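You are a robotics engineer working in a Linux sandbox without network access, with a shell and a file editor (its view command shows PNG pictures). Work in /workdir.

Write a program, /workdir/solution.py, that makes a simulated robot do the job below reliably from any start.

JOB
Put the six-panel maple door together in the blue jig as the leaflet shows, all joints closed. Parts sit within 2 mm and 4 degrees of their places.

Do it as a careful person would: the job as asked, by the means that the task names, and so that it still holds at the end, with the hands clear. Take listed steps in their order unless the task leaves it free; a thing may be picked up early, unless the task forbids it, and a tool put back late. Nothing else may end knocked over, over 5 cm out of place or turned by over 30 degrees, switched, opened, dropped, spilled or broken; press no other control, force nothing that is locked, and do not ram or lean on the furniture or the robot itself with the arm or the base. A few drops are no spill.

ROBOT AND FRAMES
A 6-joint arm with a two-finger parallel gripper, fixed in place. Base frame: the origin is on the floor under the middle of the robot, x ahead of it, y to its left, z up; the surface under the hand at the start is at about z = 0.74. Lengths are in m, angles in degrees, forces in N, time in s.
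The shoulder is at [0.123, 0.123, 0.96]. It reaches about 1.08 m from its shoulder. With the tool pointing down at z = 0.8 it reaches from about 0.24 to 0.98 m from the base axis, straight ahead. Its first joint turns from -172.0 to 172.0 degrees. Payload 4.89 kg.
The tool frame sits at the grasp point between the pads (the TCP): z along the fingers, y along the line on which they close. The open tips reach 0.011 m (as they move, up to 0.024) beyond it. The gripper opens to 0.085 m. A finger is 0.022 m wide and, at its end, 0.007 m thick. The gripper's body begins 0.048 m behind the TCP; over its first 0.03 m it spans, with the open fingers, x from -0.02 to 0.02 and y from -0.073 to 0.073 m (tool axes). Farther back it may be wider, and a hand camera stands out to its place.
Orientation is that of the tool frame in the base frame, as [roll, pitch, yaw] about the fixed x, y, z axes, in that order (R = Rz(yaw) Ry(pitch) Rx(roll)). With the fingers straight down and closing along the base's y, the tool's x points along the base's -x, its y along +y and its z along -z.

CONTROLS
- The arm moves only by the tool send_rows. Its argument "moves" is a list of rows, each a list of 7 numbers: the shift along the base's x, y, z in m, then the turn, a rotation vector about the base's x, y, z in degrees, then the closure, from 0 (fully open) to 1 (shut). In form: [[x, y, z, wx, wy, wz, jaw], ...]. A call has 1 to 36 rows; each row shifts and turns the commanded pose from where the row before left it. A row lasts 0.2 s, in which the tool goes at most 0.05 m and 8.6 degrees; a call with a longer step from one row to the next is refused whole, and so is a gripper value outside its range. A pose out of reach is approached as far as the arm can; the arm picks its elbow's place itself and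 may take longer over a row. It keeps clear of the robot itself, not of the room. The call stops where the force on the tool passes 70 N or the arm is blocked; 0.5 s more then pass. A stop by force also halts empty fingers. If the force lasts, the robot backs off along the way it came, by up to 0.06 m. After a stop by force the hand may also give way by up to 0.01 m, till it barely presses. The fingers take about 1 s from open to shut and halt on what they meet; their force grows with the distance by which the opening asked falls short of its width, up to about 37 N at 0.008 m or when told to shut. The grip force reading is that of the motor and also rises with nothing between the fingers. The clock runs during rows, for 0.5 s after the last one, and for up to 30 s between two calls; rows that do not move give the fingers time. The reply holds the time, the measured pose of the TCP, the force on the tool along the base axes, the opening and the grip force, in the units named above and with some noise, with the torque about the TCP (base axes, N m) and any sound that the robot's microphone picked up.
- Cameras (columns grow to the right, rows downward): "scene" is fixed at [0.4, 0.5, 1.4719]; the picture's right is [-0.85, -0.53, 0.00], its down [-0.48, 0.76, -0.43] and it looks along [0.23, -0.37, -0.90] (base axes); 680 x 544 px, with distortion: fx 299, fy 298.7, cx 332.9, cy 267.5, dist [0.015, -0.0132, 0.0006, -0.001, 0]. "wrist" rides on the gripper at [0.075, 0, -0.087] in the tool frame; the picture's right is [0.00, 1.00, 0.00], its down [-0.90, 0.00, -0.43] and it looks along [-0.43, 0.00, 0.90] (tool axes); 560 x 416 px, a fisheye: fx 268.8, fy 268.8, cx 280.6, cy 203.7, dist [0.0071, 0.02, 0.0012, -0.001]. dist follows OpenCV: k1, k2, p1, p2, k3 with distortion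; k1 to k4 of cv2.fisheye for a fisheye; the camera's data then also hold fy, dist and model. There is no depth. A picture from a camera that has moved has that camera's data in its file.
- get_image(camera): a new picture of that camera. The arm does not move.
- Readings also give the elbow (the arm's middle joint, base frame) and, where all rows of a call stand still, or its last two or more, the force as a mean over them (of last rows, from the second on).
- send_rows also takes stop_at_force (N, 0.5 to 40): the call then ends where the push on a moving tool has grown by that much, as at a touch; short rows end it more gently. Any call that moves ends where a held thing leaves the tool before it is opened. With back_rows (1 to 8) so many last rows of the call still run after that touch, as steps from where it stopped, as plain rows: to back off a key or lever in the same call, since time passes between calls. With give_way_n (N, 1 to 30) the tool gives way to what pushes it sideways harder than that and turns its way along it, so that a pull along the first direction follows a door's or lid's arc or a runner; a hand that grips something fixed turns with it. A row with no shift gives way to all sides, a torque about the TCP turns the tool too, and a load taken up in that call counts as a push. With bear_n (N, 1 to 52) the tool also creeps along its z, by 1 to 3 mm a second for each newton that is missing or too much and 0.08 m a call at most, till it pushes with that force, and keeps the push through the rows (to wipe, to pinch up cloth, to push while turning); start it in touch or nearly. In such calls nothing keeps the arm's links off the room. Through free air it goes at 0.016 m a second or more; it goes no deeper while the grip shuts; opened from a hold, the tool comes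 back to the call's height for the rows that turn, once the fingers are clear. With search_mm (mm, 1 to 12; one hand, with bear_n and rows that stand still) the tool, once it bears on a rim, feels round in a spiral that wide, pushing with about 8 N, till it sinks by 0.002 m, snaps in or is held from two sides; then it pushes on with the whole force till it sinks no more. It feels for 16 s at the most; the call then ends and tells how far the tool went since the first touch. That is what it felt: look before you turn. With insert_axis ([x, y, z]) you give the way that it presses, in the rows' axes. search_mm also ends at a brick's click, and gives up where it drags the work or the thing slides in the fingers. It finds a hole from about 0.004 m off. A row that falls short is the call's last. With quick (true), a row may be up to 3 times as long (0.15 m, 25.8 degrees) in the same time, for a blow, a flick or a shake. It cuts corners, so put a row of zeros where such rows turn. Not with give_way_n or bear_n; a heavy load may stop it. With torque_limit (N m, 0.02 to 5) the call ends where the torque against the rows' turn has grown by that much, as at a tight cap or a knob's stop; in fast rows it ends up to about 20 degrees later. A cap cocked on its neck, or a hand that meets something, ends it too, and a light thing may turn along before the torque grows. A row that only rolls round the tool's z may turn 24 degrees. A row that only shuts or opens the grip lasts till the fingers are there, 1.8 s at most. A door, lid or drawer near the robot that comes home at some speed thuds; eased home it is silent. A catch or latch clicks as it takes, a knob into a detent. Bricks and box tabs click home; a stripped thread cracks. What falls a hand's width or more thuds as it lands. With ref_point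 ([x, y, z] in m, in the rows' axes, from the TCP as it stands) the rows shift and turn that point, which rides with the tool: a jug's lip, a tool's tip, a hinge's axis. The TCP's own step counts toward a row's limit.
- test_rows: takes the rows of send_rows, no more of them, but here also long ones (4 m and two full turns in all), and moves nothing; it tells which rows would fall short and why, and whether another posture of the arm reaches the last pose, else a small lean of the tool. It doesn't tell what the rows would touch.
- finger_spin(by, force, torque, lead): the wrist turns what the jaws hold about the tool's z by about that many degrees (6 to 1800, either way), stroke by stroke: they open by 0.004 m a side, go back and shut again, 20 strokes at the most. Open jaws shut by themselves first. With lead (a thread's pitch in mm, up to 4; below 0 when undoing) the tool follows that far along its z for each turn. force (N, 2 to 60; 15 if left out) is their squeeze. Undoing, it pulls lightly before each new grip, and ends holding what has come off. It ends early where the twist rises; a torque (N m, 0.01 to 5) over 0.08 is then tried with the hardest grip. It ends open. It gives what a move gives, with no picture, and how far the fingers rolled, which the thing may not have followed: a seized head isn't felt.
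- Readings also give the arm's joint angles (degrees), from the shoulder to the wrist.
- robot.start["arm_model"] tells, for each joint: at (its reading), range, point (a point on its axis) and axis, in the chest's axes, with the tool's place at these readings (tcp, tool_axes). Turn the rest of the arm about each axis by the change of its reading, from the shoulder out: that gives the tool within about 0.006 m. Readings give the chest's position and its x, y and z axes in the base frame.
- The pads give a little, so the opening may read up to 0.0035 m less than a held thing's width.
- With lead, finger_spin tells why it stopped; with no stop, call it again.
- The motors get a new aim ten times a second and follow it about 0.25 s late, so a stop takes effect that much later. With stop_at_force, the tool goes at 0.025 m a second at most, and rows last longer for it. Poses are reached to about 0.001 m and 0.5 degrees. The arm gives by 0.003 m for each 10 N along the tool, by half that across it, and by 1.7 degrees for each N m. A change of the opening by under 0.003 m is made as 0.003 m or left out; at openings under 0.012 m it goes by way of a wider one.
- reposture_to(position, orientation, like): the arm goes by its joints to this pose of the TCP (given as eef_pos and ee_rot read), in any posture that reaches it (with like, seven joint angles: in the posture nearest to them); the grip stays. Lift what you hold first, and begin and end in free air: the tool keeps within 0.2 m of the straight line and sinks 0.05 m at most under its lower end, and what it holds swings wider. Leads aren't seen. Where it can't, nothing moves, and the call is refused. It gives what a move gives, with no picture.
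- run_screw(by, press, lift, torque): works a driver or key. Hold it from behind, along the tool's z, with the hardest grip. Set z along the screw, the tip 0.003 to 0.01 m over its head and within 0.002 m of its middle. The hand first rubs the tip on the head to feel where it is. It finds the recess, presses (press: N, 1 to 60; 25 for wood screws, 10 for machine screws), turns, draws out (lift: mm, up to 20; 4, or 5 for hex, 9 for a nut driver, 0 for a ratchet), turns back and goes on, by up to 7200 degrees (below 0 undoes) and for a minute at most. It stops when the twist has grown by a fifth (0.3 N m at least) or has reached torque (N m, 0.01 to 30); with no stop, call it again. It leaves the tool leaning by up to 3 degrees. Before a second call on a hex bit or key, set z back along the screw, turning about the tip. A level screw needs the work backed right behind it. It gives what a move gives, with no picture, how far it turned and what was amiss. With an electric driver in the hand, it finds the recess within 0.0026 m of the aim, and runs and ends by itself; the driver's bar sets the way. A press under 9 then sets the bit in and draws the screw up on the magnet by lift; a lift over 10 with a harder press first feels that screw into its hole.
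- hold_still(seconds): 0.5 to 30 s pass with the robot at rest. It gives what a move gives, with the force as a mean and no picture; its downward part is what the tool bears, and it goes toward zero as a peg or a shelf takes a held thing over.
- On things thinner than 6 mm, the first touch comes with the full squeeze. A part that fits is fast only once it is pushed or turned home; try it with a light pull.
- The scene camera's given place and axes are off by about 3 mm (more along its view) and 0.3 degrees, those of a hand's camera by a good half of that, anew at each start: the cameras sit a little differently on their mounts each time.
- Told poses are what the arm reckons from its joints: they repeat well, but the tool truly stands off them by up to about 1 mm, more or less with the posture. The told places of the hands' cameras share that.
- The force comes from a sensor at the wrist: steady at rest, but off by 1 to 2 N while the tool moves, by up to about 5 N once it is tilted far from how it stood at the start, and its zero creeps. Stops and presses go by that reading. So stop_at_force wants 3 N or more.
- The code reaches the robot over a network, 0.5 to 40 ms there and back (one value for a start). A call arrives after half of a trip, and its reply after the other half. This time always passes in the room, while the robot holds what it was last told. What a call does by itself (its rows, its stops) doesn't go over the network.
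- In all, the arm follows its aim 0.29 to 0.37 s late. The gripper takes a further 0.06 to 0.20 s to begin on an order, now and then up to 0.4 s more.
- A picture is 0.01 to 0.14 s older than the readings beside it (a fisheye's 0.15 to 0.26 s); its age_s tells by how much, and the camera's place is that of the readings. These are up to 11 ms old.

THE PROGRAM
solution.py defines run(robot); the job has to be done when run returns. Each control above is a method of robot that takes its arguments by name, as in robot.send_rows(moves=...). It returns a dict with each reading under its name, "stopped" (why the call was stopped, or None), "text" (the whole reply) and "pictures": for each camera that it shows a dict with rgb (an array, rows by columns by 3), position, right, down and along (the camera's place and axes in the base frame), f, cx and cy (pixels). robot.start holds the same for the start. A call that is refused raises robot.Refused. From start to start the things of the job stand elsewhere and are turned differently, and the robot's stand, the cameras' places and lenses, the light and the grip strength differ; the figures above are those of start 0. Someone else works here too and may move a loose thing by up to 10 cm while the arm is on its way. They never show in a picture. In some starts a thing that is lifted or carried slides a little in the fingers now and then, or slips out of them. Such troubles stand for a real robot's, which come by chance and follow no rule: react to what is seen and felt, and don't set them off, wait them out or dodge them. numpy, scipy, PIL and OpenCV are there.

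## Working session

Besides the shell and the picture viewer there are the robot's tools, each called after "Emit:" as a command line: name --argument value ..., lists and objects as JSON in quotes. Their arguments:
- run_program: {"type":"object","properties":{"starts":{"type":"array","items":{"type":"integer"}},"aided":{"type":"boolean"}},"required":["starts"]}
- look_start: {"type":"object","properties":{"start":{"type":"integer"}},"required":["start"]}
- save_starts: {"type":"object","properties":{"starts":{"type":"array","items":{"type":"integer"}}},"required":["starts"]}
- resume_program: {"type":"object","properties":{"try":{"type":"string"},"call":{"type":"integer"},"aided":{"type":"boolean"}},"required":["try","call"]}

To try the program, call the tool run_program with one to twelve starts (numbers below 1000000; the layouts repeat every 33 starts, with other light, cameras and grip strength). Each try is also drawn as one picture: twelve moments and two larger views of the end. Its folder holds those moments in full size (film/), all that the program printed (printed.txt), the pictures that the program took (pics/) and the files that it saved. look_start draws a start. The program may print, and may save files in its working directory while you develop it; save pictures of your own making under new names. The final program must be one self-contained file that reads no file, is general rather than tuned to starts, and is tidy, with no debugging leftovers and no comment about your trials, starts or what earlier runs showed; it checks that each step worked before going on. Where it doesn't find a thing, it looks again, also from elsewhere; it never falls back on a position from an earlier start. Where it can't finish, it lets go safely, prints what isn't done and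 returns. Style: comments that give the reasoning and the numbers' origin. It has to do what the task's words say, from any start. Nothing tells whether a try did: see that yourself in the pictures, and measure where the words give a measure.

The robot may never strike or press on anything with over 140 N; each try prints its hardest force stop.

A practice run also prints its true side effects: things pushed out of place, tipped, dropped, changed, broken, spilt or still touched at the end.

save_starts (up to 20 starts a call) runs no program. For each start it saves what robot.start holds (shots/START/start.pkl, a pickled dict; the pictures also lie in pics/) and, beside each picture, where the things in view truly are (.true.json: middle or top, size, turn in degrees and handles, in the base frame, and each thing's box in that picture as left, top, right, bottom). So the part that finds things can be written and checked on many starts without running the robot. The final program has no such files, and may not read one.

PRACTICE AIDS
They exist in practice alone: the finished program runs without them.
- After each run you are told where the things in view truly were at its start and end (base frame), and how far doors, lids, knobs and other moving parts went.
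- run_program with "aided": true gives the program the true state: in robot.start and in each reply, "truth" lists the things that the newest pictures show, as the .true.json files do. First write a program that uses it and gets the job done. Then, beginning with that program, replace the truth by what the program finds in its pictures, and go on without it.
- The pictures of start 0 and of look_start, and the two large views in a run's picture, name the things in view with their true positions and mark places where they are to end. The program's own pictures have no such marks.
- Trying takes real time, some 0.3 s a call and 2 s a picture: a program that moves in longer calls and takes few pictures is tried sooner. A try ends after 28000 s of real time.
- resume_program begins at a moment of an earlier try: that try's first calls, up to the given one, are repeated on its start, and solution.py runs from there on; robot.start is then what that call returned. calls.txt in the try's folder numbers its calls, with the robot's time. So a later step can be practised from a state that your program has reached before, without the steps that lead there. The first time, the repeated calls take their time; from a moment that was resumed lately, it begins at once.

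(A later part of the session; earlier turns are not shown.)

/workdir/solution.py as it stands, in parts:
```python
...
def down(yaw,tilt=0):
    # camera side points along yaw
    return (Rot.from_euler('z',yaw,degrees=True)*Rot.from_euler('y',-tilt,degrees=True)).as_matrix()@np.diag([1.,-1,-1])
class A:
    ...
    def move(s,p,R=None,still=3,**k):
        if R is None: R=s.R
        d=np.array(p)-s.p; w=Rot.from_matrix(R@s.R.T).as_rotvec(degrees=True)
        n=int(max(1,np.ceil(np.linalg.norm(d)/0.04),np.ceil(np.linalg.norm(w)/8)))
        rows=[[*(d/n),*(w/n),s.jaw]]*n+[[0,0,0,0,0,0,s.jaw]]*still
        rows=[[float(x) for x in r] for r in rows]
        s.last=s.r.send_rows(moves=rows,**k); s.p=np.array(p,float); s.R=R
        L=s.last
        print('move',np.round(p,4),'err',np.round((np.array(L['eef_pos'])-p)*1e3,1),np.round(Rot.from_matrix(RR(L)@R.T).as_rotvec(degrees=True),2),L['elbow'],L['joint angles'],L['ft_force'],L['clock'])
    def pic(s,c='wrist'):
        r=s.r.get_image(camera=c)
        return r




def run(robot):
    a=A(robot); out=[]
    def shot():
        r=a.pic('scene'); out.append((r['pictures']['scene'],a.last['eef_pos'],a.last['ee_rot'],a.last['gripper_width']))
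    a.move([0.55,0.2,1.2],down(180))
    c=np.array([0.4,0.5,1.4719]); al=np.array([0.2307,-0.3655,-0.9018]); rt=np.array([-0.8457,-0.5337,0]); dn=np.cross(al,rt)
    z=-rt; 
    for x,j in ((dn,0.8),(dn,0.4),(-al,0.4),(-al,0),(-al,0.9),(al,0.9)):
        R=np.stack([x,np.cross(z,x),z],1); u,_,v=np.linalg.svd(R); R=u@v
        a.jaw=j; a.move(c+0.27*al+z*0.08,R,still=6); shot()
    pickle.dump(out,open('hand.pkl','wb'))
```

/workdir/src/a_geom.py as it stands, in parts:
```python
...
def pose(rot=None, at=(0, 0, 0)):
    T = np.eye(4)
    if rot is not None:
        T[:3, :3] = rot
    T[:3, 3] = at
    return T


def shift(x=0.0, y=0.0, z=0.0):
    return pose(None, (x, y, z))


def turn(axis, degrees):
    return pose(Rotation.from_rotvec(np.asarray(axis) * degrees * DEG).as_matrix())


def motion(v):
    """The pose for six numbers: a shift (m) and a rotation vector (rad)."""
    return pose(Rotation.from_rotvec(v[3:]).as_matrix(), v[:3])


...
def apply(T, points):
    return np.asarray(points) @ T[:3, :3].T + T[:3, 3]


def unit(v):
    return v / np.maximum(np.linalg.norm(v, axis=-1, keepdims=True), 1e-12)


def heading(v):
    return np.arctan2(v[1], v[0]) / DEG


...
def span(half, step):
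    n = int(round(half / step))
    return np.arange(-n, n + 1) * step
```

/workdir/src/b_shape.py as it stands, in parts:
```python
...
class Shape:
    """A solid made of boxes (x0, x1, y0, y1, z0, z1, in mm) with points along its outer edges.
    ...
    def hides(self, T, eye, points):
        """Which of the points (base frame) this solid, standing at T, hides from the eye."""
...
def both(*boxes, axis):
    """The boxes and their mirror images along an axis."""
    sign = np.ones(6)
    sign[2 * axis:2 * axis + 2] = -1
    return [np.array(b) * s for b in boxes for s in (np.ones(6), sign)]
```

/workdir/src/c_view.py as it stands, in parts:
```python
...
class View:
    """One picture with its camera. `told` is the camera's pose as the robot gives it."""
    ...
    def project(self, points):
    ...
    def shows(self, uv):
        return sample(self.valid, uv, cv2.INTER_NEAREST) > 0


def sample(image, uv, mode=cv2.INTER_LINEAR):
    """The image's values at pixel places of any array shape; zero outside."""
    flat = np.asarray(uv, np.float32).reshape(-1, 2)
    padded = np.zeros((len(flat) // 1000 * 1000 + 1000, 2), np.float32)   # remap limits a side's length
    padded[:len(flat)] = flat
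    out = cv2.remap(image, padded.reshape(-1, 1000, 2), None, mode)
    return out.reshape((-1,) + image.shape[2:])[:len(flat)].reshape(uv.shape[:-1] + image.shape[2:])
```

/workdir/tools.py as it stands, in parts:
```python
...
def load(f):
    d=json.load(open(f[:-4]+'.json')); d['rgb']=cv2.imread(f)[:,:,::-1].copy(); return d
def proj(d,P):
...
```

Emit:
run_program --starts '[0]' --aided true

```text
start 0: the program ran to its end; ended at 22 s after 13 calls; force stops 0; side effects: none; picture: runs/008_start0/film.png
truly, at the start (base frame, m): maple stile middle [0.65, 0.19, 0.762], turned -87.0 degrees; maple stile middle [0.52, 0.194, 0.762], turned -92.0 degrees; end rail middle [0.508, 0.56, 0.749], turned 3.0 degrees; middle rail middle [0.626, 0.596, 0.749], turned 2.0 degrees; middle rail middle [0.702, 0.578, 0.749], turned 0.0 degrees; end rail middle [0.774, 0.563, 0.749], turned -2.0 degrees; door panel middle [0.533, -0.215, 0.79], turned -90.0 degrees; door panel middle [0.573, -0.215, 0.79], turned -90.0 degrees; door panel middle [0.613, -0.215, 0.79], turned -90.0 degrees; door panel middle [0.653, -0.216, 0.79], turned -90.0 degrees; door panel middle [0.693, -0.216, 0.79], turned -90.0 degrees; door panel middle [0.733, -0.216, 0.79], turned -90.0 degrees; maple muntin middle [0.937, -0.146, 0.755], turned -32.0 degrees; maple muntin middle [0.589, -0.344, 0.755], turned 2.0 degrees; maple muntin middle [0.761, -0.356, 0.755], turned 37.0 degrees; panel holder middle [0.633, -0.216, 0.752], turned -90.0 degrees
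truly, at the end (base frame, m): maple stile middle [0.65, 0.19, 0.762], turned -87.0 degrees; maple stile middle [0.52, 0.194, 0.762], turned -92.0 degrees; end rail middle [0.508, 0.56, 0.749], turned 3.0 degrees; middle rail middle [0.626, 0.596, 0.749], turned 2.0 degrees; middle rail middle [0.702, 0.578, 0.749], turned 0.0 degrees; end rail middle [0.774, 0.563, 0.749], turned -2.0 degrees; door panel middle [0.533, -0.215, 0.79], turned -90.0 degrees; door panel middle [0.573, -0.215, 0.79], turned -90.0 degrees; door panel middle [0.613, -0.215, 0.79], turned -90.0 degrees; door panel middle [0.653, -0.216, 0.79], turned -90.0 degrees; door panel middle [0.693, -0.216, 0.79], turned -90.0 degrees; door panel middle [0.733, -0.216, 0.79], turned -90.0 degrees; maple muntin middle [0.937, -0.146, 0.755], turned -32.0 degrees; maple muntin middle [0.589, -0.344, 0.755], turned 2.0 degrees; maple muntin middle [0.761, -0.356, 0.755], turned 37.0 degrees
move [0.55 0.2  1.2 ] err [ 0.1  0.4 -0.1] [-0.  0.  0.] [0.083, 0.0101, 1.384] [7.5, 3.3, 0.0, 78.3, 81.6, 90.0, 7.6] [0.3, -0.5, -0.9] 3.1
move [0.5299 0.444  1.2284] err [-0.1 -0.3 -0. ] [-0.09  0.16 -0.24] [0.1291, 0.0499, 1.3769] [31.0, 11.5, 0.0, 117.6, 218.9, 89.0, 64.4] [2.3, -2.2, -0.7] 7.5
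move [0.5299 0.444  1.2284] err [-0.1 -0.3 -0. ] [-0.09  0.16 -0.24] [0.1291, 0.0499, 1.3769] [31.0, 11.5, 0.0, 117.6, 218.9, 89.0, 64.4] [2.2, -2.0, -0.5] 10.2
move [0.5299 0.444  1.2284] err [-0.2 -0.3  0.1] [-0.23  0.01  0.01] [0.1291, 0.0491, 1.3769] [30.9, 11.4, 0.0, 117.6, 218.9, 88.6, 154.2] [2.0, -1.5, -0.2] 14.5
move [0.5299 0.444  1.2284] err [-0.2 -0.3  0.1] [-0.23  0.01  0.01] [0.1291, 0.0491, 1.3769] [30.9, 11.4, 0.0, 117.6, 218.9, 88.6, 154.2] [1.8, -1.6, -0.1] 17.1
move [0.5299 0.444  1.2284] err [-0.2 -0.3  0.2] [-0.23  0.01  0.01] [0.1291, 0.0491, 1.3769] [30.9, 11.4, 0.0, 117.6, 219.0, 88.6, 154.2] [1.8, -1.4, -0.1] 20.2
move [0.5299 0.444  1.2284] err [-0.2 -0.2  0.2] [-134.61  -84.98    0.18] [0.1291, 0.0491, 1.3769] [30.8, 11.4, 0.0, 117.7, 219.0, 88.5, 175.2] [1.4, -2.2, 0.0] 21.8
```

```bash
cd /workdir; python3 - <<'E'
from tools import *
import pickle
from scipy.spatial.transform import Rotation as Rot
O=pickle.load(open('runs/008_start0/hand.pkl','rb')); A=[]
for k,(d,p,r,w) in enumerate(O):
    R=Rot.from_euler('xyz',r,degrees=True).as_matrix(); res=0.0005
    u=np.arange(-0.28,0.04,res); v=np.arange(-0.11,0.11,res)
    P=np.array(p)+u[None,:,None]*R[:,2]+v[:,None,None]*R[:,0 if k<2 else 1]
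    m=proj(d,P).astype(np.float32); im=cv2.remap(np.ascontiguousarray(d['rgb'][:,:,::-1]),m[...,0],m[...,1],cv2.INTER_CUBIC)
    im=(255*(im/255.)**0.6).astype(np.uint8)
    for g in range(-260,40,20):
        x=int((g/1000+0.28)/res); cv2.line(im,(x,0),(x,439),(0,200,0),1) if g%40==0 else None; cv2.putText(im,str(g),(x+2,12),0,0.35,(0,255,255))
    for g in range(-100,101,20):
        y=int((g/1000+0.11)/res); cv2.line(im,(0,y),(639,y),(0,200,0),1) if g%40==0 else None; cv2.putText(im,str(g),(2,y-2),0,0.35,(0,255,255))
    cv2.putText(im,'w=%.3f'%w,(540,430),0,0.5,(0,0,255)); A.append(im)
cv2.imwrite('view/a.png',np.vstack([np.hstack(A[:3]),np.hstack(A[3:])]))
E
```

```text
(no output)
```

View /workdir/view/a.png

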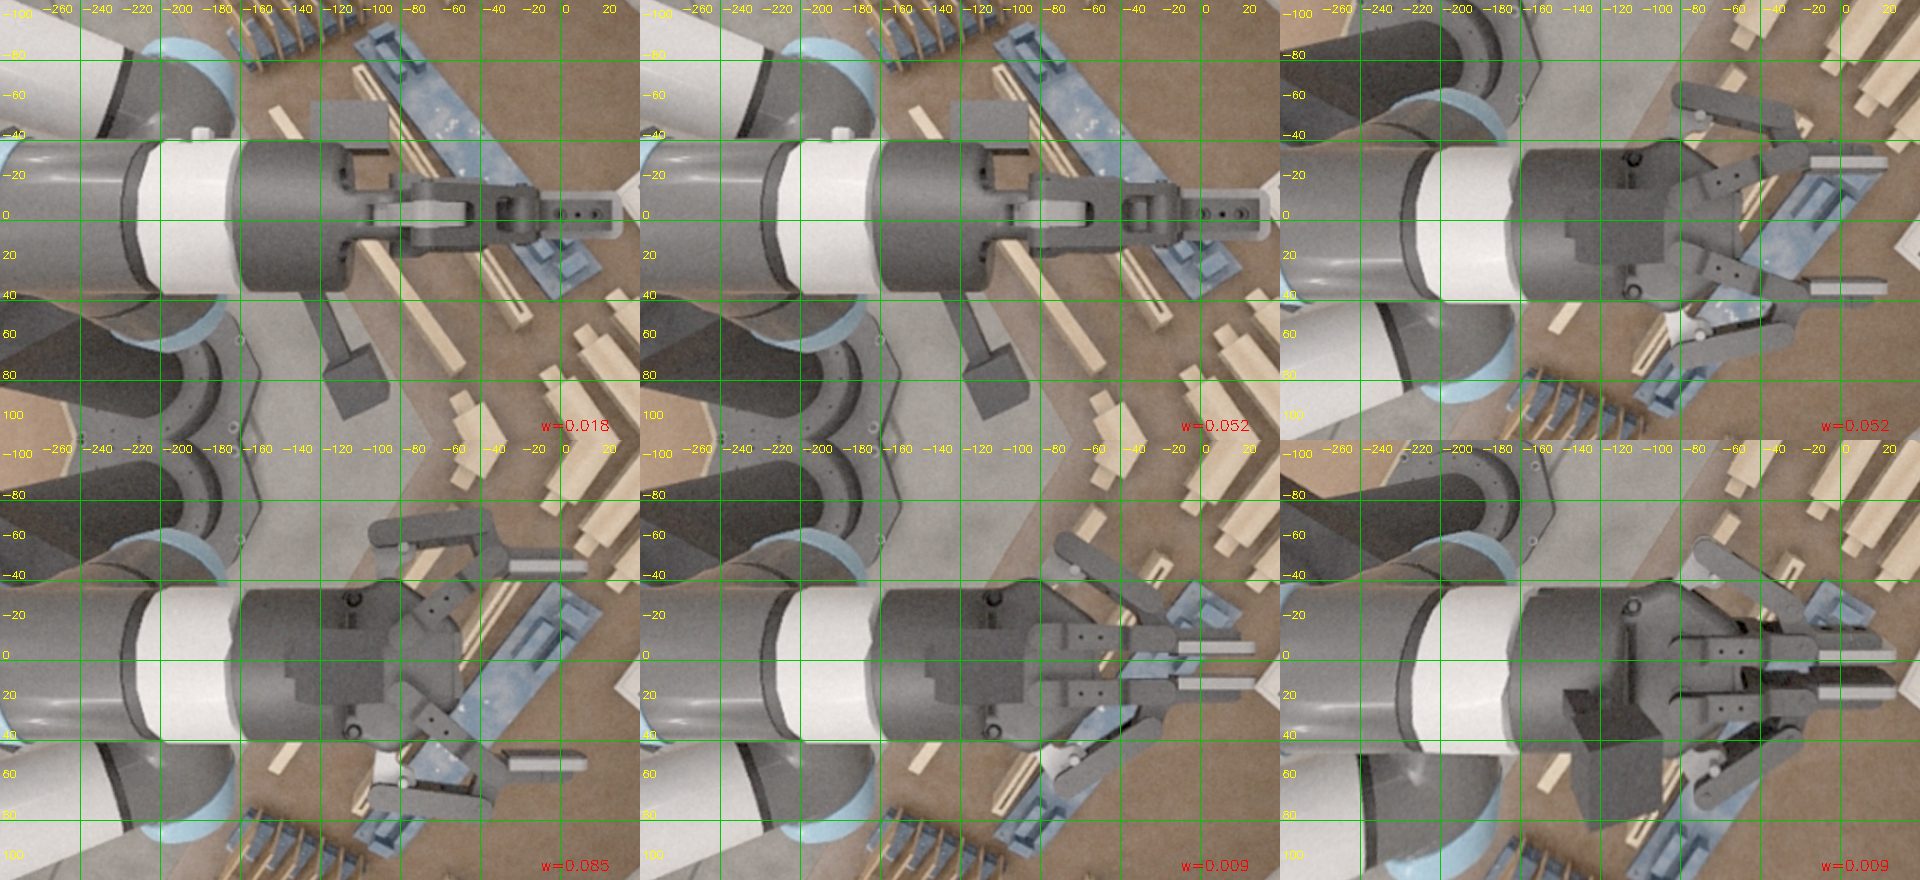

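```bash
cd /workdir; python3 - <<'E'
s=open('solution.py').read()
s=s[:s.index('def run')]
s=s.replace("        print('move'","        if 0: print('move'")
s+='''
def run(robot):
    a=A(robot)
    a.move([a.p[0],a.p[1],1.08])
    for p,t in (([0.62,0.52,1.06],0),([0.67,0.17,1.08],0),([0.64,-0.27,1.08],0),([0.82,-0.27,1.06],-15),([0.84,0.03,1.06],-15)):
        a.move(p,down(180,t)); a.pic()
'''
open('solution.py','w').write(s)
E
```

```text
(no output)
```

Emit:
run_program --starts '[0,1,2,3,4,5,8,9,13,14,17,19]' --aided true

```text
start 0: the program ran to its end; ended at 18 s after 11 calls; force stops 0; side effects: none; picture: runs/009_start0/film.png
truly, at the start (base frame, m): maple stile middle [0.65, 0.19, 0.762], turned -87.0 degrees; maple stile middle [0.52, 0.194, 0.762], turned -92.0 degrees; end rail middle [0.508, 0.56, 0.749], turned 3.0 degrees; middle rail middle [0.626, 0.596, 0.749], turned 2.0 degrees; middle rail middle [0.702, 0.578, 0.749], turned 0.0 degrees; end rail middle [0.774, 0.563, 0.749], turned -2.0 degrees; door panel middle [0.533, -0.215, 0.79], turned -90.0 degrees; door panel middle [0.573, -0.215, 0.79], turned -90.0 degrees; door panel middle [0.613, -0.215, 0.79], turned -90.0 degrees; door panel middle [0.653, -0.216, 0.79], turned -90.0 degrees; door panel middle [0.693, -0.216, 0.79], turned -90.0 degrees; door panel middle [0.733, -0.216, 0.79], turned -90.0 degrees; maple muntin middle [0.937, -0.146, 0.755], turned -32.0 degrees; maple muntin middle [0.589, -0.344, 0.755], turned 2.0 degrees; maple muntin middle [0.761, -0.356, 0.755], turned 37.0 degrees; panel holder middle [0.633, -0.216, 0.752], turned -90.0 degrees
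truly, at the end (base frame, m): maple stile middle [0.65, 0.19, 0.762], turned -87.0 degrees; maple stile middle [0.52, 0.194, 0.762], turned -92.0 degrees; end rail middle [0.508, 0.56, 0.749], turned 3.0 degrees; middle rail middle [0.626, 0.596, 0.749], turned 2.0 degrees; middle rail middle [0.702, 0.578, 0.749], turned 0.0 degrees; end rail middle [0.774, 0.563, 0.749], turned -2.0 degrees; door panel middle [0.533, -0.215, 0.79], turned -90.0 degrees; door panel middle [0.573, -0.215, 0.79], turned -90.0 degrees; door panel middle [0.613, -0.215, 0.79], turned -90.0 degrees; door panel middle [0.653, -0.216, 0.79], turned -90.0 degrees; door panel middle [0.693, -0.216, 0.79], turned -90.0 degrees; door panel middle [0.733, -0.216, 0.79], turned -90.0 degrees; maple muntin middle [0.937, -0.146, 0.755], turned -32.0 degrees; maple muntin middle [0.589, -0.344, 0.755], turned 2.0 degrees; maple muntin middle [0.761, -0.356, 0.755], turned 37.0 degrees; panel holder middle [0.633, -0.216, 0.752], turned -90.0 degrees

start 1: the program ran to its end; ended at 18 s after 11 calls; force stops 0; side effects: none; picture: runs/009_start1/film.png
truly, at the start (base frame, m): maple stile middle [0.656, 0.145, 0.762], turned 95.0 degrees; maple stile middle [0.556, 0.14, 0.762], turned -88.0 degrees; end rail middle [0.585, 0.594, 0.749], turned -8.0 degrees; middle rail middle [0.676, 0.593, 0.749], turned -2.0 degrees; middle rail middle [0.745, 0.565, 0.749], turned 0.0 degrees; end rail middle [0.826, 0.596, 0.749], turned -12.0 degrees; door panel middle [0.575, -0.2, 0.79], turned -101.0 degrees; door panel middle [0.615, -0.208, 0.79], turned -101.0 degrees; door panel middle [0.654, -0.215, 0.79], turned -101.0 degrees; door panel middle [0.693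, -0.223, 0.79], turned -101.0 degrees; door panel middle [0.733, -0.23, 0.79], turned -101.0 degrees; door panel middle [0.772, -0.238, 0.79], turned -101.0 degrees; maple muntin middle [0.976, 0.016, 0.755], turned 66.0 degrees; maple muntin middle [0.65, -0.379, 0.755], turned -124.0 degrees; maple muntin middle [0.939, -0.284, 0.755], turned 130.0 degrees; panel holder middle [0.674, -0.219, 0.752], turned -101.0 degrees
truly, at the end (base frame, m): maple stile middle [0.656, 0.145, 0.762], turned 95.0 degrees; maple stile middle [0.556, 0.14, 0.762], turned -88.0 degrees; end rail middle [0.585, 0.594, 0.749], turned -8.0 degrees; middle rail middle [0.676, 0.593, 0.749], turned -2.0 degrees; middle rail middle [0.745, 0.565, 0.749], turned 0.0 degrees; end rail middle [0.826, 0.596, 0.749], turned -12.0 degrees; door panel middle [0.575, -0.2, 0.79], turned -101.0 degrees; door panel middle [0.615, -0.208, 0.79], turned -101.0 degrees; door panel middle [0.654, -0.215, 0.79], turned -101.0 degrees; door panel middle [0.693, -0.223, 0.79], turned -101.0 degrees; door panel middle [0.733, -0.23, 0.79], turned -101.0 degrees; door panel middle [0.772, -0.238, 0.79], turned -101.0 degrees; maple muntin middle [0.976, 0.016, 0.755], turned 66.0 degrees; maple muntin middle [0.65, -0.379, 0.755], turned -124.0 degrees; maple muntin middle [0.939, -0.284, 0.755], turned 130.0 degrees; panel holder middle [0.674, -0.219, 0.752], turned -101.0 degrees

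start 2: the program ran to its end; ended at 17 s after 11 calls; force stops 0; side effects: none; picture: runs/009_start2/film.png
truly, at the start (base frame, m): maple stile middle [0.653, 0.191, 0.762], turned -91.0 degrees; maple stile middle [0.559, 0.229, 0.762], turned -86.0 degrees; end rail middle [0.556, 0.701, 0.749], turned 4.0 degrees; middle rail middle [0.646, 0.65, 0.749], turned 10.0 degrees; middle rail middle [0.75, 0.648, 0.749], turned 5.0 degrees; end rail middle [0.847, 0.685, 0.749], turned -9.0 degrees; door panel middle [0.565, -0.12, 0.79], turned -98.0 degrees; door panel middle [0.605, -0.125, 0.79], turned -98.0 degrees; door panel middle [0.645, -0.13, 0.79], turned -98.0 degrees; door panel middle [0.684, -0.135, 0.79], turned -98.0 degrees; door panel middle [0.724, -0.14, 0.79], turned -98.0 degrees; door panel middle [0.764, -0.146, 0.79], turned -98.0 degrees; maple muntin middle [0.625, -0.294, 0.755], turned 59.0 degrees; maple muntin middle [0.846, -0.251, 0.755], turned 171.0 degrees; maple muntin middle [1.074, 0.141, 0.755], turned 150.0 degrees; panel holder middle [0.664, -0.133, 0.752], turned -98.0 degrees
truly, at the end (base frame, m): maple stile middle [0.653, 0.191, 0.762], turned -91.0 degrees; maple stile middle [0.559, 0.229, 0.762], turned -86.0 degrees; end rail middle [0.556, 0.701, 0.749], turned 4.0 degrees; middle rail middle [0.646, 0.65, 0.749], turned 10.0 degrees; middle rail middle [0.75, 0.648, 0.749], turned 5.0 degrees; end rail middle [0.847, 0.685, 0.749], turned -9.0 degrees; door panel middle [0.565, -0.12, 0.79], turned -98.0 degrees; door panel middle [0.605, -0.125, 0.79], turned -98.0 degrees; door panel middle [0.645, -0.13, 0.79], turned -98.0 degrees; door panel middle [0.684, -0.135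, 0.79], turned -98.0 degrees; door panel middle [0.724, -0.14, 0.79], turned -98.0 degrees; door panel middle [0.764, -0.146, 0.79], turned -98.0 degrees; maple muntin middle [0.625, -0.294, 0.755], turned 59.0 degrees; maple muntin middle [0.846, -0.251, 0.755], turned 171.0 degrees; maple muntin middle [1.074, 0.141, 0.755], turned 150.0 degrees; panel holder middle [0.664, -0.133, 0.752], turned -98.0 degrees

start 3: the program ran to its end; ended at 17 s after 11 calls; force stops 0; side effects: none; picture: runs/009_start3/film.png
truly, at the start (base frame, m): maple stile middle [0.671, 0.239, 0.762], turned -90.0 degrees; maple stile middle [0.605, 0.302, 0.762], turned -83.0 degrees; end rail middle [0.585, 0.704, 0.749], turned -11.0 degrees; middle rail middle [0.672, 0.665, 0.749], turned 2.0 degrees; middle rail middle [0.742, 0.687, 0.749], turned -4.0 degrees; end rail middle [0.838, 0.656, 0.749], turned 14.0 degrees; door panel middle [0.607, -0.078, 0.79], turned -103.0 degrees; door panel middle [0.646, -0.087, 0.79], turned -103.0 degrees; door panel middle [0.685, -0.096, 0.79], turned -103.0 degrees; door panel middle [0.724, -0.105, 0.79], turned -103.0 degrees; door panel middle [0.763, -0.114, 0.79], turned -103.0 degrees; door panel middle [0.802, -0.123, 0.79], turned -103.0 degrees; maple muntin middle [0.997, 0.129, 0.755], turned -14.0 degrees; maple muntin middle [0.583, -0.286, 0.755], turned 136.0 degrees; maple muntin middle [0.819, -0.298, 0.755], turned 49.0 degrees
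truly, at the end (base frame, m): maple stile middle [0.671, 0.239, 0.762], turned -90.0 degrees; maple stile middle [0.605, 0.302, 0.762], turned -83.0 degrees; end rail middle [0.585, 0.704, 0.749], turned -11.0 degrees; middle rail middle [0.672, 0.665, 0.749], turned 2.0 degrees; middle rail middle [0.742, 0.687, 0.749], turned -4.0 degrees; end rail middle [0.838, 0.656, 0.749], turned 14.0 degrees; door panel middle [0.607, -0.078, 0.79], turned -103.0 degrees; door panel middle [0.646, -0.087, 0.79], turned -103.0 degrees; door panel middle [0.685, -0.096, 0.79], turned -103.0 degrees; door panel middle [0.724, -0.105, 0.79], turned -103.0 degrees; door panel middle [0.763, -0.114, 0.79], turned -103.0 degrees; door panel middle [0.802, -0.123, 0.79], turned -103.0 degrees; maple muntin middle [0.997, 0.129, 0.755], turned -14.0 degrees; maple muntin middle [0.583, -0.286, 0.755], turned 136.0 degrees; maple muntin middle [0.819, -0.298, 0.755], turned 49.0 degrees; panel holder middle [0.704, -0.1, 0.752], turned -103.0 degrees

start 4: the program ran to its end; ended at 18 s after 11 calls; force stops 0; side effects: none; picture: runs/009_start4/film.png
truly, at the start (base frame, m): maple stile middle [0.539, 0.159, 0.762], turned -93.0 degrees; maple stile middle [0.474, 0.153, 0.762], turned -87.0 degrees; end rail middle [0.475, 0.552, 0.749], turned 7.0 degrees; middle rail middle [0.562, 0.54, 0.749], turned -8.0 degrees; middle rail middle [0.641, 0.567, 0.749], turned 1.0 degrees; end rail middle [0.72, 0.556, 0.749], turned 8.0 degrees; door panel middle [0.49, -0.202, 0.79], turned -105.0 degrees; door panel middle [0.529, -0.212, 0.79], turned -105.0 degrees; door panel middle [0.568, -0.222, 0.79], turned -105.0 degrees; door panel middle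 [0.607, -0.232, 0.79], turned -105.0 degrees; door panel middle [0.645, -0.242, 0.79], turned -105.0 degrees; door panel middle [0.684, -0.252, 0.79], turned -105.0 degrees; maple muntin middle [0.872, -0.153, 0.755], turned -121.0 degrees; maple muntin middle [0.61, -0.398, 0.755], turned -165.0 degrees; maple muntin middle [0.72, -0.436, 0.755], turned -72.0 degrees; panel holder middle [0.587, -0.227, 0.752], turned -105.0 degrees
truly, at the end (base frame, m): maple stile middle [0.539, 0.159, 0.762], turned -93.0 degrees; maple stile middle [0.474, 0.153, 0.762], turned -87.0 degrees; end rail middle [0.475, 0.552, 0.749], turned 7.0 degrees; middle rail middle [0.562, 0.54, 0.749], turned -8.0 degrees; middle rail middle [0.641, 0.567, 0.749], turned 1.0 degrees; end rail middle [0.72, 0.556, 0.749], turned 8.0 degrees; door panel middle [0.49, -0.202, 0.79], turned -105.0 degrees; door panel middle [0.529, -0.212, 0.79], turned -105.0 degrees; door panel middle [0.568, -0.222, 0.79], turned -105.0 degrees; door panel middle [0.607, -0.232, 0.79], turned -105.0 degrees; door panel middle [0.645, -0.242, 0.79], turned -105.0 degrees; door panel middle [0.684, -0.252, 0.79], turned -105.0 degrees; maple muntin middle [0.872, -0.153, 0.755], turned -121.0 degrees; maple muntin middle [0.61, -0.398, 0.755], turned -165.0 degrees; maple muntin middle [0.72, -0.436, 0.755], turned -72.0 degrees

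start 5: the program ran to its end; ended at 19 s after 11 calls; force stops 0; side effects: none; picture: runs/009_start5/film.png
truly, at the start (base frame, m): maple stile middle [0.655, 0.277, 0.762], turned 90.0 degrees; maple stile middle [0.587, 0.24, 0.762], turned -82.0 degrees; end rail middle [0.584, 0.685, 0.749], turned 5.0 degrees; middle rail middle [0.672, 0.647, 0.749], turned -7.0 degrees; middle rail middle [0.762, 0.669, 0.749], turned -5.0 degrees; end rail middle [0.85, 0.69, 0.749], turned -5.0 degrees; door panel middle [0.565, -0.113, 0.79], turned -87.0 degrees; door panel middle [0.605, -0.11, 0.79], turned -87.0 degrees; door panel middle [0.645, -0.108, 0.79], turned -87.0 degrees; door panel middle [0.685, -0.106, 0.79], turned -87.0 degrees; door panel middle [0.725, -0.103, 0.79], turned -87.0 degrees; door panel middle [0.765, -0.101, 0.79], turned -87.0 degrees; maple muntin middle [0.94, 0.063, 0.755], turned 155.0 degrees; maple muntin middle [0.615, -0.245, 0.755], turned -103.0 degrees; maple muntin middle [0.829, -0.29, 0.755], turned 134.0 degrees; panel holder middle [0.665, -0.107, 0.752], turned -87.0 degrees
truly, at the end (base frame, m): maple stile middle [0.655, 0.277, 0.762], turned 90.0 degrees; maple stile middle [0.587, 0.24, 0.762], turned -82.0 degrees; end rail middle [0.584, 0.685, 0.749], turned 5.0 degrees; middle rail middle [0.672, 0.647, 0.749], turned -7.0 degrees; middle rail middle [0.762, 0.669, 0.749], turned -5.0 degrees; end rail middle [0.85, 0.69, 0.749], turned -5.0 degrees; door panel middle [0.565, -0.113, 0.79], turned -87.0 degrees; door panel middle [0.605, -0.11, 0.79], turned -87.0 degrees; door panel middle [0.645, -0.108, 0.79], turned -87.0 degrees; door panel middle [0.685, -0.106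, 0.79], turned -87.0 degrees; door panel middle [0.725, -0.103, 0.79], turned -87.0 degrees; door panel middle [0.765, -0.101, 0.79], turned -87.0 degrees; maple muntin middle [0.94, 0.063, 0.755], turned 155.0 degrees; maple muntin middle [0.615, -0.245, 0.755], turned -103.0 degrees; maple muntin middle [0.829, -0.29, 0.755], turned 134.0 degrees; panel holder middle [0.665, -0.107, 0.752], turned -87.0 degrees

start 8: the program ran to its end; ended at 19 s after 11 calls; force stops 0; side effects: none; picture: runs/009_start8/film.png
truly, at the start (base frame, m): 
truly, at the end (base frame, m):

start 9: the program ran to its end; ended at 16 s after 11 calls; force stops 0; side effects: none; picture: runs/009_start9/film.png
truly, at the start (base frame, m): 
truly, at the end (base frame, m):

start 13: the program ran to its end; ended at 17 s after 11 calls; force stops 0; side effects: none; picture: runs/009_start13/film.png
truly, at the start (base frame, m): 
truly, at the end (base frame, m):

start 14: the program ran to its end; ended at 18 s after 11 calls; force stops 0; side effects: none; picture: runs/009_start14/film.png
truly, at the start (base frame, m): maple stile middle [0.68, 0.139, 0.762], turned 90.0 degrees; maple stile middle [0.585, 0.173, 0.762], turned -99.0 degrees; end rail middle [0.592, 0.58, 0.749], turned -3.0 degrees; middle rail middle [0.672, 0.501, 0.749], turned 1.0 degrees; middle rail middle [0.76, 0.582, 0.749], turned -1.0 degrees; end rail middle [0.858, 0.609, 0.749], turned -19.0 degrees; door panel middle [0.581, -0.222, 0.79], turned -107.0 degrees; door panel middle [0.619, -0.233, 0.79], turned -107.0 degrees; door panel middle [0.657, -0.245, 0.79], turned -107.0 degrees; door panel middle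 [0.696, -0.257, 0.79], turned -107.0 degrees; door panel middle [0.734, -0.269, 0.79], turned -107.0 degrees; door panel middle [0.772, -0.28, 0.79], turned -107.0 degrees; maple muntin middle [0.901, 0.102, 0.755], turned 30.0 degrees; maple muntin middle [0.726, -0.437, 0.755], turned -42.0 degrees; maple muntin middle [0.969, -0.197, 0.755], turned -104.0 degrees; panel holder middle [0.677, -0.251, 0.752], turned -107.0 degrees
truly, at the end (base frame, m): maple stile middle [0.68, 0.139, 0.762], turned 90.0 degrees; maple stile middle [0.585, 0.173, 0.762], turned -99.0 degrees; end rail middle [0.592, 0.58, 0.749], turned -3.0 degrees; middle rail middle [0.672, 0.501, 0.749], turned 1.0 degrees; middle rail middle [0.76, 0.582, 0.749], turned -1.0 degrees; end rail middle [0.858, 0.609, 0.749], turned -19.0 degrees; door panel middle [0.581, -0.222, 0.79], turned -107.0 degrees; door panel middle [0.619, -0.233, 0.79], turned -107.0 degrees; door panel middle [0.657, -0.245, 0.79], turned -107.0 degrees; door panel middle [0.696, -0.257, 0.79], turned -107.0 degrees; door panel middle [0.734, -0.269, 0.79], turned -107.0 degrees; door panel middle [0.772, -0.28, 0.79], turned -107.0 degrees; maple muntin middle [0.901, 0.102, 0.755], turned 30.0 degrees; maple muntin middle [0.726, -0.437, 0.755], turned -42.0 degrees; maple muntin middle [0.969, -0.197, 0.755], turned -104.0 degrees; panel holder middle [0.677, -0.251, 0.752], turned -107.0 degrees

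start 17: the program ran to its end; ended at 19 s after 11 calls; force stops 0; side effects: none; picture: runs/009_start17/film.png
truly, at the start (base frame, m): 
truly, at the end (base frame, m):

start 19: the program ran to its end; ended at 18 s after 11 calls; force stops 0; side effects: none; picture: runs/009_start19/film.png
truly, at the start (base frame, m): 
truly, at the end (base frame, m):
```

```bash
cd /workdir; cat >> src/b_shape.py <<'E'


# Weights on red, green and blue that make a material stand out from the brown bench and its
# grey highlights.
WOOD = np.array([0.6, 0.7, -0.85], np.float32)
BLUE = np.array([-0.55, 0.25, 0.85], np.float32)

# The parts' sizes, fitted to close pictures from many sides. Every part has its thickness along y.
# Grooves are 6.4 wide and 10 deep, tenons and panels 5.8 thick, so a joint has 0.3 mm of play a side.
STILE = Shape("stile", both((-240, 240, 3.2, 9.5, -22.5, 22.5), axis=1)
              + both((230.3, 240, -3.2, 3.2, -22.5, 22.5), (85.3, 204.7, -3.2, 3.2, -22.5, 12.5), axis=0)
              + [(-59.7, 59.7, -3.2, 3.2, -22.5, 12.5), (-240, 240, -3.2, 3.2, -22.5, -2.5)], WOOD)
RAIL_BOXES = (both((-22.5, 22.5, 3.2, 9.5, -80, 80), axis=1)
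              + both((-12.4, 12.4, -2.9, 2.9, 80, 104), axis=2) + [(-12.5, 12.5, -3.2, 3.2, -80, 80)])
MIDDLE_RAIL = Shape("middle rail", RAIL_BOXES, WOOD)
END_RAIL = Shape("end rail", RAIL_BOXES + [(-22.5, -12.5, -3.2, 3.2, -80, 80)], WOOD)     # groove at +x
MUNTIN = Shape("muntin", both((-49.6, 49.6, 3.2, 9.5, -15, 15), axis=1)
               + [(-49.6, 49.6, -3.2, 3.2, -5, 5), (-59.3, 59.3, -2.9, 2.9, -5, 5)], WOOD)
PANEL = Shape("panel", [(-59.3, 59.3, -2.85, 2.85, -41.7, 41.7)], WOOD)
# The jig's origin is on the bench under its middle: a plate, two pairs of cheeks and two end stops.
JIG = Shape("jig", [(-275, 275, -45, 45, 0, 12)]
            + both(*both((155, 225, 10, 29, 12, 37.3), axis=1), (240.7, 262, -20, 20, 12, 37.3), axis=0), BLUE)


def finger_tip(width):
    """How far the finger tips reach past the TCP: they swing on links 57 mm long."""
    return 0.024 - 0.057 * (1 - np.sqrt(1 - (max(width / 2 - 0.006, 0) / 0.057) ** 2))


def hand_boxes(width):
    """The gripper in the tool frame at an opening, measured in pictures of it."""
    w, tip = max(width, 0.0) / 2 / MM, finger_tip(width) / MM
    return (both((-11, 11, w, w + 7.5, tip - 38, tip), (-8, 8, w, w + 14, tip - 45, tip - 7),
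                 (-19.5, 19.5, min(w, 12), w + 30, tip - 60, tip - 38), axis=1)
            + [(-19.5, 19.5, -64 - w / 4, 64 + w / 4, -105, min(tip - 60, -48)),     # knuckles
               (-38, 38, -38, 38, -200, -105),                                        # body
               (-55, -35, -26, 26, -120, -81),                                        # box on its back
               (35, 70, -6, 6, -130, -98), (64, 99, -13, 13, -119, -86)])             # camera
E
cat > src/d_fit.py <<'E'


# ---------------------------------------------------------------- fitting shapes to pictures

class Outline:
    """The edge points of a shape that a view should show, and where."""

    def __init__(self, view, shape, T, others=(), sides=False, within=9.0):
        R = T[:3, :3]
        points = apply(T, shape.points)
        to_eye = unit(view.eye - points)
        n1, n2 = shape.n1 @ R.T, shape.n2 @ R.T
        c1, c2 = (n1 * to_eye).sum(1), (n2 * to_eye).sum(1)
        # The light comes from above: an upward face is brighter than whatever lies past its edge.
        lit1, lit2 = (n1[:, 2] > 0.75) & (c1 > 0.2), (n2[:, 2] > 0.75) & (c2 > 0.2)
        lit = lit1 | lit2
        outward = np.where((lit1 | (~lit & (c1 > c2)))[:, None], n2, n1)
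        keep = lit.copy()
        if sides:       # an upright face shows its edge only against the background
            keep |= (np.maximum(c1, c2) > 0.12) & (np.minimum(c1, c2) < 0.03)
        uv = view.project(points)
        keep &= view.shows(uv) & (np.linalg.norm(view.eye - points, axis=1) < within)
        for solid, where in [(shape, T), *others]:
            if keep.any():
                keep[keep] = ~solid.hides(where, view.eye, points[keep])
        self.view, self.colour = view, shape.colour
        self.points, self.uv, self.lit = shape.points[keep], uv[keep], lit[keep]
        self.direction = np.abs(shape.along[keep]).argmax(1)
        self.tangent = unit(view.project(points[keep] + 1e-4 * shape.along[keep] @ R.T) - self.uv)
        self.normal = self.tangent[:, ::-1] * [-1, 1]
        side = ((view.project(points[keep] + 1e-4 * outward[keep]) - self.uv) * self.normal).sum(1)
        self.normal *= np.where(side < 0, -1, 1)[:, None]

    def contrast(self, step):
        """How much like this outline's edges a colour step from inside to outside is."""
        lit = self.lit.reshape((-1,) + (1,) * (step.ndim - 2))
        return np.where(lit, step @ (self.colour + 0.12), 0.8 * np.linalg.norm(step, axis=-1))

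    def measure(self, reach):
        """Looks for each edge up to `reach` pixels to either side. Sets `found` and `offset`."""
        s = span(reach + 1, 0.25)
        grid = (self.uv[:, None, None] + s[:, None, None] * self.normal[:, None, None]
                + np.array([-1.0, 0, 1.0])[:, None] * self.tangent[:, None, None])
        profile = sample(self.view.smooth, grid, cv2.INTER_CUBIC).mean(2)
        slope, s = self.contrast(profile[:, :-4] - profile[:, 4:]), s[2:-2]
        peak = (slope[:, 2:-2] >= slope[:, 1:-3]) & (slope[:, 2:-2] > slope[:, 3:-1])
        k = np.argmax(np.where(peak, slope[:, 2:-2], 0) * np.exp(-0.5 * (s[2:-2] / reach) ** 2), 1) + 2
        rows = np.arange(len(k))
        a, b, c = slope[rows, k - 2], slope[rows, k], slope[rows, k + 2]
        self.found = peak[rows, k - 2] & (b > 3.0)
        self.weight = np.clip(b / 12, 0.1, 1) * self.found
        self.offset = s[k] + np.clip(0.25 * (a - c) / np.minimum(a - 2 * b + c, -1e-6), -0.5, 0.5)

    def misfit(self, T):
        """Pixels from each measured edge to where the shape at T has it."""
        return ((self.view.project(apply(T, self.points)) - self.uv) * self.normal).sum(1) - self.offset


class Fit:
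    """A shape's pose, refined on its edges in some views.

    `prior` holds the six standard deviations of the first guess, in the shape's own axes.
    `support` is the share of expected edges that were seen in place, for the worse edge direction;
    `sigma` is what is left of the prior.
    """

    def __init__(self, views, shape, T, prior, others=(), sides=False, reach=3.0, within=9.0):
        v = np.zeros(6)
        for r in (reach, min(reach, 2.0), 1.25):
            lines = [Outline(view, shape, T @ motion(v), others, sides, within) for view in views]
            lines = [line for line in lines if len(line.uv)]
            if not lines:
                self.T, self.support, self.count, self.sigma = T, 0.0, 0, prior
                return
            for line in lines:
                line.measure(r)
            weight = np.concatenate([line.weight for line in lines])

            def misfit(v):
                return np.concatenate([line.misfit(T @ motion(v)) for line in lines])
            v, covariance = least_squares(misfit, weight, v, prior, r)
        self.T, self.sigma = T @ motion(v), np.sqrt(np.diag(covariance))
        good = (weight > 0) & (np.abs(misfit(v)) < 0.9)
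        direction = np.concatenate([line.direction for line in lines])
        shares = [good[direction == a].mean() for a in range(3) if (direction == a).sum() >= 5]
        self.support, self.count = min(shares, default=0.0), int(good.sum())


def least_squares(misfit, weight, v, prior, reach):
    """Gauss-Newton steps that give little weight to edges far off. Returns v and its covariance."""
    r = misfit(v)
    J = np.stack([(misfit(v + 1e-5 * e) - r) / 1e-5 for e in np.eye(len(v))], 1)
    for scale in (0.7, 0.5, 0.35, 0.3, 0.3):
        # Half a pixel for each point: neighbours' errors aren't independent.
        w = weight / (1 + (r / (scale * reach)) ** 2) ** 2 / 0.5 ** 2
        H = J.T @ (J * w[:, None]) + np.diag(prior ** -2.0)
        step = -np.linalg.solve(H, J.T @ (w * r) + v / prior ** 2)
        v, r = v + step, r + J @ step
    return v, np.linalg.inv(H)


def best_shift(view, shape, T, ranges, others=(), sides=False):
    """Tries a grid of motions of the shape ({which of the six: values}); returns the best pose."""
    line = Outline(view, shape, T, others, sides)
    if len(line.uv) < 8:
        return T
    grid = np.zeros((int(np.prod([len(r) for r in ranges.values()])), 6))
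    grid[:, list(ranges)] = list(itertools.product(*ranges.values()))
    share = 1 / np.sqrt(np.bincount(line.direction, minlength=3)[line.direction])
    scores = []
    for part in np.array_split(grid, len(grid) * len(line.uv) // 200000 + 1):
        moved = np.einsum("mij,nj->nmi", Rotation.from_rotvec(part[:, 3:]).as_matrix(), line.points) + part[:, :3]
        uv = view.project(apply(T, moved))
        out = 1.5 * line.normal[:, None]
        contrast = line.contrast(sample(view.smooth, uv - out) - sample(view.smooth, uv + out))
        scores.append(share @ (np.tanh(contrast / 30) * view.shows(uv)))
    return T @ motion(grid[np.argmax(np.concatenate(scores))])


def find_rectangles(view, height, length, width, colour, near, radius, count):
    """Level rectangles of a material at a height, within a square about `near`: poses, best first.

    The picture is laid flat onto that height. A place scores by the least of the colour steps over
    the rectangle's four sides, so a piece of something longer or wider doesn't count.
    """
    cell = min(2.0 * MM, width / 3.5)
    axis = span(radius + length / 2 + 0.01, cell)
    gx, gy = np.meshgrid(axis, axis)
    points = np.stack([gx + near[0], gy + near[1], np.full_like(gx, height)], -1)
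    uv = view.project(points)
    steep = unit(view.eye - points)[..., 2] > 0.45
    seen = (view.shows(uv) & steep).astype(np.float32)
    flat = np.dstack([sample(view.smooth @ colour, uv) * seen, seen])
    size, middle = len(axis), len(axis) // 2
    a, b = length / 2 / cell, width / 2 / cell
    inside, gap = min(2.0, b), 2.0
    best, best_angle = np.zeros((size, size), np.float32), np.zeros((size, size), np.float32)

    def moved(image, dx, dy):
        return cv2.warpAffine(image, np.float32([[1, 0, -dx], [0, 1, -dy]]), (size, size))
    for angle in np.linspace(0, 180, int(np.pi * a / 2.5) + 1, endpoint=False):
        M = cv2.getRotationMatrix2D((middle, middle), angle, 1)
        level = cv2.warpAffine(flat, M, (size, size))
        steps = []
        for box, ends in (((int(a * 0.8) | 1, 1), [(x * a / 2, y * b, 0, y) for x in (-1, 1) for y in (-1, 1)]),
                          ((1, int(b * 1.4) | 1), [(x * a, 0, x, 0) for x in (-1, 1)])):
            mean = cv2.blur(level, box)
            mean = np.where(mean[..., 1] > 0.5, mean[..., 0] / np.maximum(mean[..., 1], 0.5), np.nan)
            for x, y, dx, dy in ends:
                steps.append(moved(mean, x - dx * inside, y - dy * inside) - moved(mean, x + dx * gap, y + dy * gap))
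        score = np.nan_to_num(np.min(steps, 0) + 0.3 * np.mean(steps, 0), nan=0.0)
        score = cv2.warpAffine(score, M, (size, size), flags=cv2.WARP_INVERSE_MAP | cv2.INTER_NEAREST)
        best_angle[score > best] = angle
        best = np.maximum(best, score)
    best[np.maximum(np.abs(gx), np.abs(gy)) > radius] = 0
    found = []
    while len(found) < count and best.max() > 12:
        j, i = np.unravel_index(best.argmax(), best.shape)
        found.append(shift(*points[j, i]) @ turn(Z, float(best_angle[j, i])))
        found_score.append(best.max())
        best[np.hypot(gx - gx[j, i], gy - gy[j, i]) < max(width, 0.015)] = 0
    return found
found_score=[]
E
cat > t_find.py <<'E'
import sys,glob,json,os,time
exec(''.join(open(f'src/{n}.py').read() for n in ('a_geom','b_shape','c_view','d_fit')))
from tools import load
def mask(view,width):
    m=np.zeros(view.valid.shape,np.uint8)
    CAM=pose(np.array([[0,1,0],[-0.9028,0,-0.43],[-0.43,0,0.9028]]).T,(0.075,0,-0.087))
    T=view.told@inv(CAM)
    for b in hand_boxes(width)[:7]:
        b=np.array(b).reshape(3,2)*MM
        P=np.array(list(itertools.product(*[np.linspace(*r,4) for r in b])))
        cv2.fillConvexPoly(m,cv2.convexHull(view.project(apply(T,P)).astype(np.int32)),1)
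    view.valid[cv2.dilate(m,np.ones((13,13)))>0]=0
KINDS=[(STILE,0.045,0.48,0.019,np.eye(4),4),(MIDDLE_RAIL,0.019,0.16,0.045,turn(Z,90)@turn(X,90),6),(MUNTIN,0.03,0.099,0.019,np.eye(4),5),(PANEL,0.0914,0.1186,0.0057,np.eye(4),8),(JIG,0.012,0.55,0.09,np.eye(4),2)]
if __name__=='__main__':
  for s in sys.argv[1:]:
    f=f'shots/{s}/pics/000_scene.true.json'
    TR=json.load(open(f))['things'] if os.path.exists(f) else []
    for k,f in enumerate(sorted(glob.glob(f'runs/009_start{s}/pics/*wrist.png'))[1:]):
        v=View(load(f)); mask(v,0.085); t0=time.time()
        for sh,h,L,W,rest,n in KINDS:
            found_score.clear(); out=[]
            for T,sc in zip(find_rectangles(v,0.74+h,L,W,sh.colour,v.eye[:2]+[0.1,0],0.3,n),found_score):
                T=T@rest; T[2,3]=0.74+h-(abs(rest[2,:3])@sh.half if sh is not JIG else h)
                pr=np.r_[np.where(abs(rest[2,:3])>.5,1.5,6)*MM,np.where(abs(rest[2,:3])>.5,3,0.05)*DEG]
                fits=[Fit([v],sh,T@F,pr,reach=3) for F in ([np.eye(4),turn(X,180)] if sh is STILE else [np.eye(4)])]
                ft=max(fits,key=lambda f:f.support)
                d=min([np.linalg.norm(ft.T[:3,3]-t['centre']) for t in TR if sh.name.split()[-1] in t['name']],default=9)
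                out.append(f"{'*' if d<0.006 else ''}{sc:.0f}/{'|'.join('%.2f'%f.support for f in fits)}"+(f"({ft.T[0,3]:.3f},{ft.T[1,3]:.3f},{heading(ft.T[:3,0]):.1f})" if sh is JIG else ''))
            if out: print(s,k,sh.name,' '.join(out))
        print('   t',round(time.time()-t0,1))
E
python3 t_find.py 0 1
```

```text
0 0 stile 13/0.27|0.33
0 0 middle rail *38/0.87 *38/0.70 *37/1.00 *37/0.97 13/0.07
0 0 muntin 22/0.09 16/0.27 16/0.14 15/0.08 15/0.15
0 0 panel 18/0.33 15/1.00 14/0.33 14/1.00 14/0.36 14/1.00 12/0.36
   t 7.5
0 1 stile *55/0.20|0.50 *48/1.00|1.00 15/0.33|0.50 12/0.19|0.31
0 1 middle rail 12/0.09
0 1 muntin 28/0.14 19/0.19 16/0.16 16/0.12 16/0.14
0 1 panel 26/0.97 17/0.33 16/0.33 16/0.31 16/0.34 16/1.00 15/0.34 15/1.00
0 1 jig 50/0.92(0.739,0.147,90.1)
   t 7.4
0 2 stile 13/0.16|0.20
0 2 muntin *35/0.99 *32/0.82 23/0.20 16/0.18 15/0.23
0 2 panel *60/1.00 *59/1.00 *58/1.00 *54/1.00 *53/0.98 *49/0.98 20/0.98 16/0.38
0 2 jig 16/0.20(0.738,0.014,90.1)
   t 6.9
0 3 middle rail 14/0.21
0 3 muntin *31/0.82 *28/0.80 12/0.15
0 3 panel *76/1.00 20/0.71 14/0.83 14/0.64 12/0.83
   t 6.5
0 4 muntin *31/0.82
0 4 panel 17/0.64 15/0.86 14/0.72
   t 6.5
1 0 middle rail *40/0.81 *38/0.69 *37/1.00 15/0.10 13/0.10
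1 0 muntin 21/0.08 19/0.26 17/0.32 17/0.14 17/0.04
1 0 panel 19/0.93 16/1.00 16/1.00 14/1.00 14/1.00 13/0.29 13/0.36 13/1.00
1 0 jig 13/0.24(0.789,0.262,90.2)
   t 7.0
1 1 stile *59/0.33|1.00 *37/0.64|0.99 17/0.36|0.50 13/0.26|0.33
1 1 muntin 19/0.34 17/0.36 17/0.23 16/0.17 16/0.29
1 1 panel 21/0.38 19/1.00 19/0.97 18/1.00 18/1.00 17/1.00 17/1.00 17/1.00
1 1 jig 58/0.95(0.789,0.145,90.1) 13/0.07(0.789,0.284,90.3)
   t 7.5
1 2 stile 13/0.16|0.20
1 2 middle rail 15/0.20 14/0.16
1 2 muntin *27/0.90 20/0.14 19/0.14 18/0.14 18/0.14
1 2 panel *67/1.00 *63/1.00 *61/1.00 *58/1.00 *49/1.00 *40/1.00 22/0.40 18/0.72
   t 7.1
1 3 muntin 23/0.71 23/0.27 16/0.27 15/0.09 15/0.20
1 3 panel *75/1.00 *70/1.00 22/0.90 20/0.84 19/0.84 16/0.86 16/0.78 13/0.79
   t 7.3
1 4 stile 14/0.17|0.20
1 4 middle rail 19/0.05
1 4 muntin 31/0.09 30/0.46 16/0.17 14/0.27 14/0.20
1 4 panel 27/0.50 20/0.26 16/0.40 14/0.86
1 4 jig 33/0.92(0.790,0.147,89.8) 14/0.10(0.790,0.026,89.8)
   t 7.1
```

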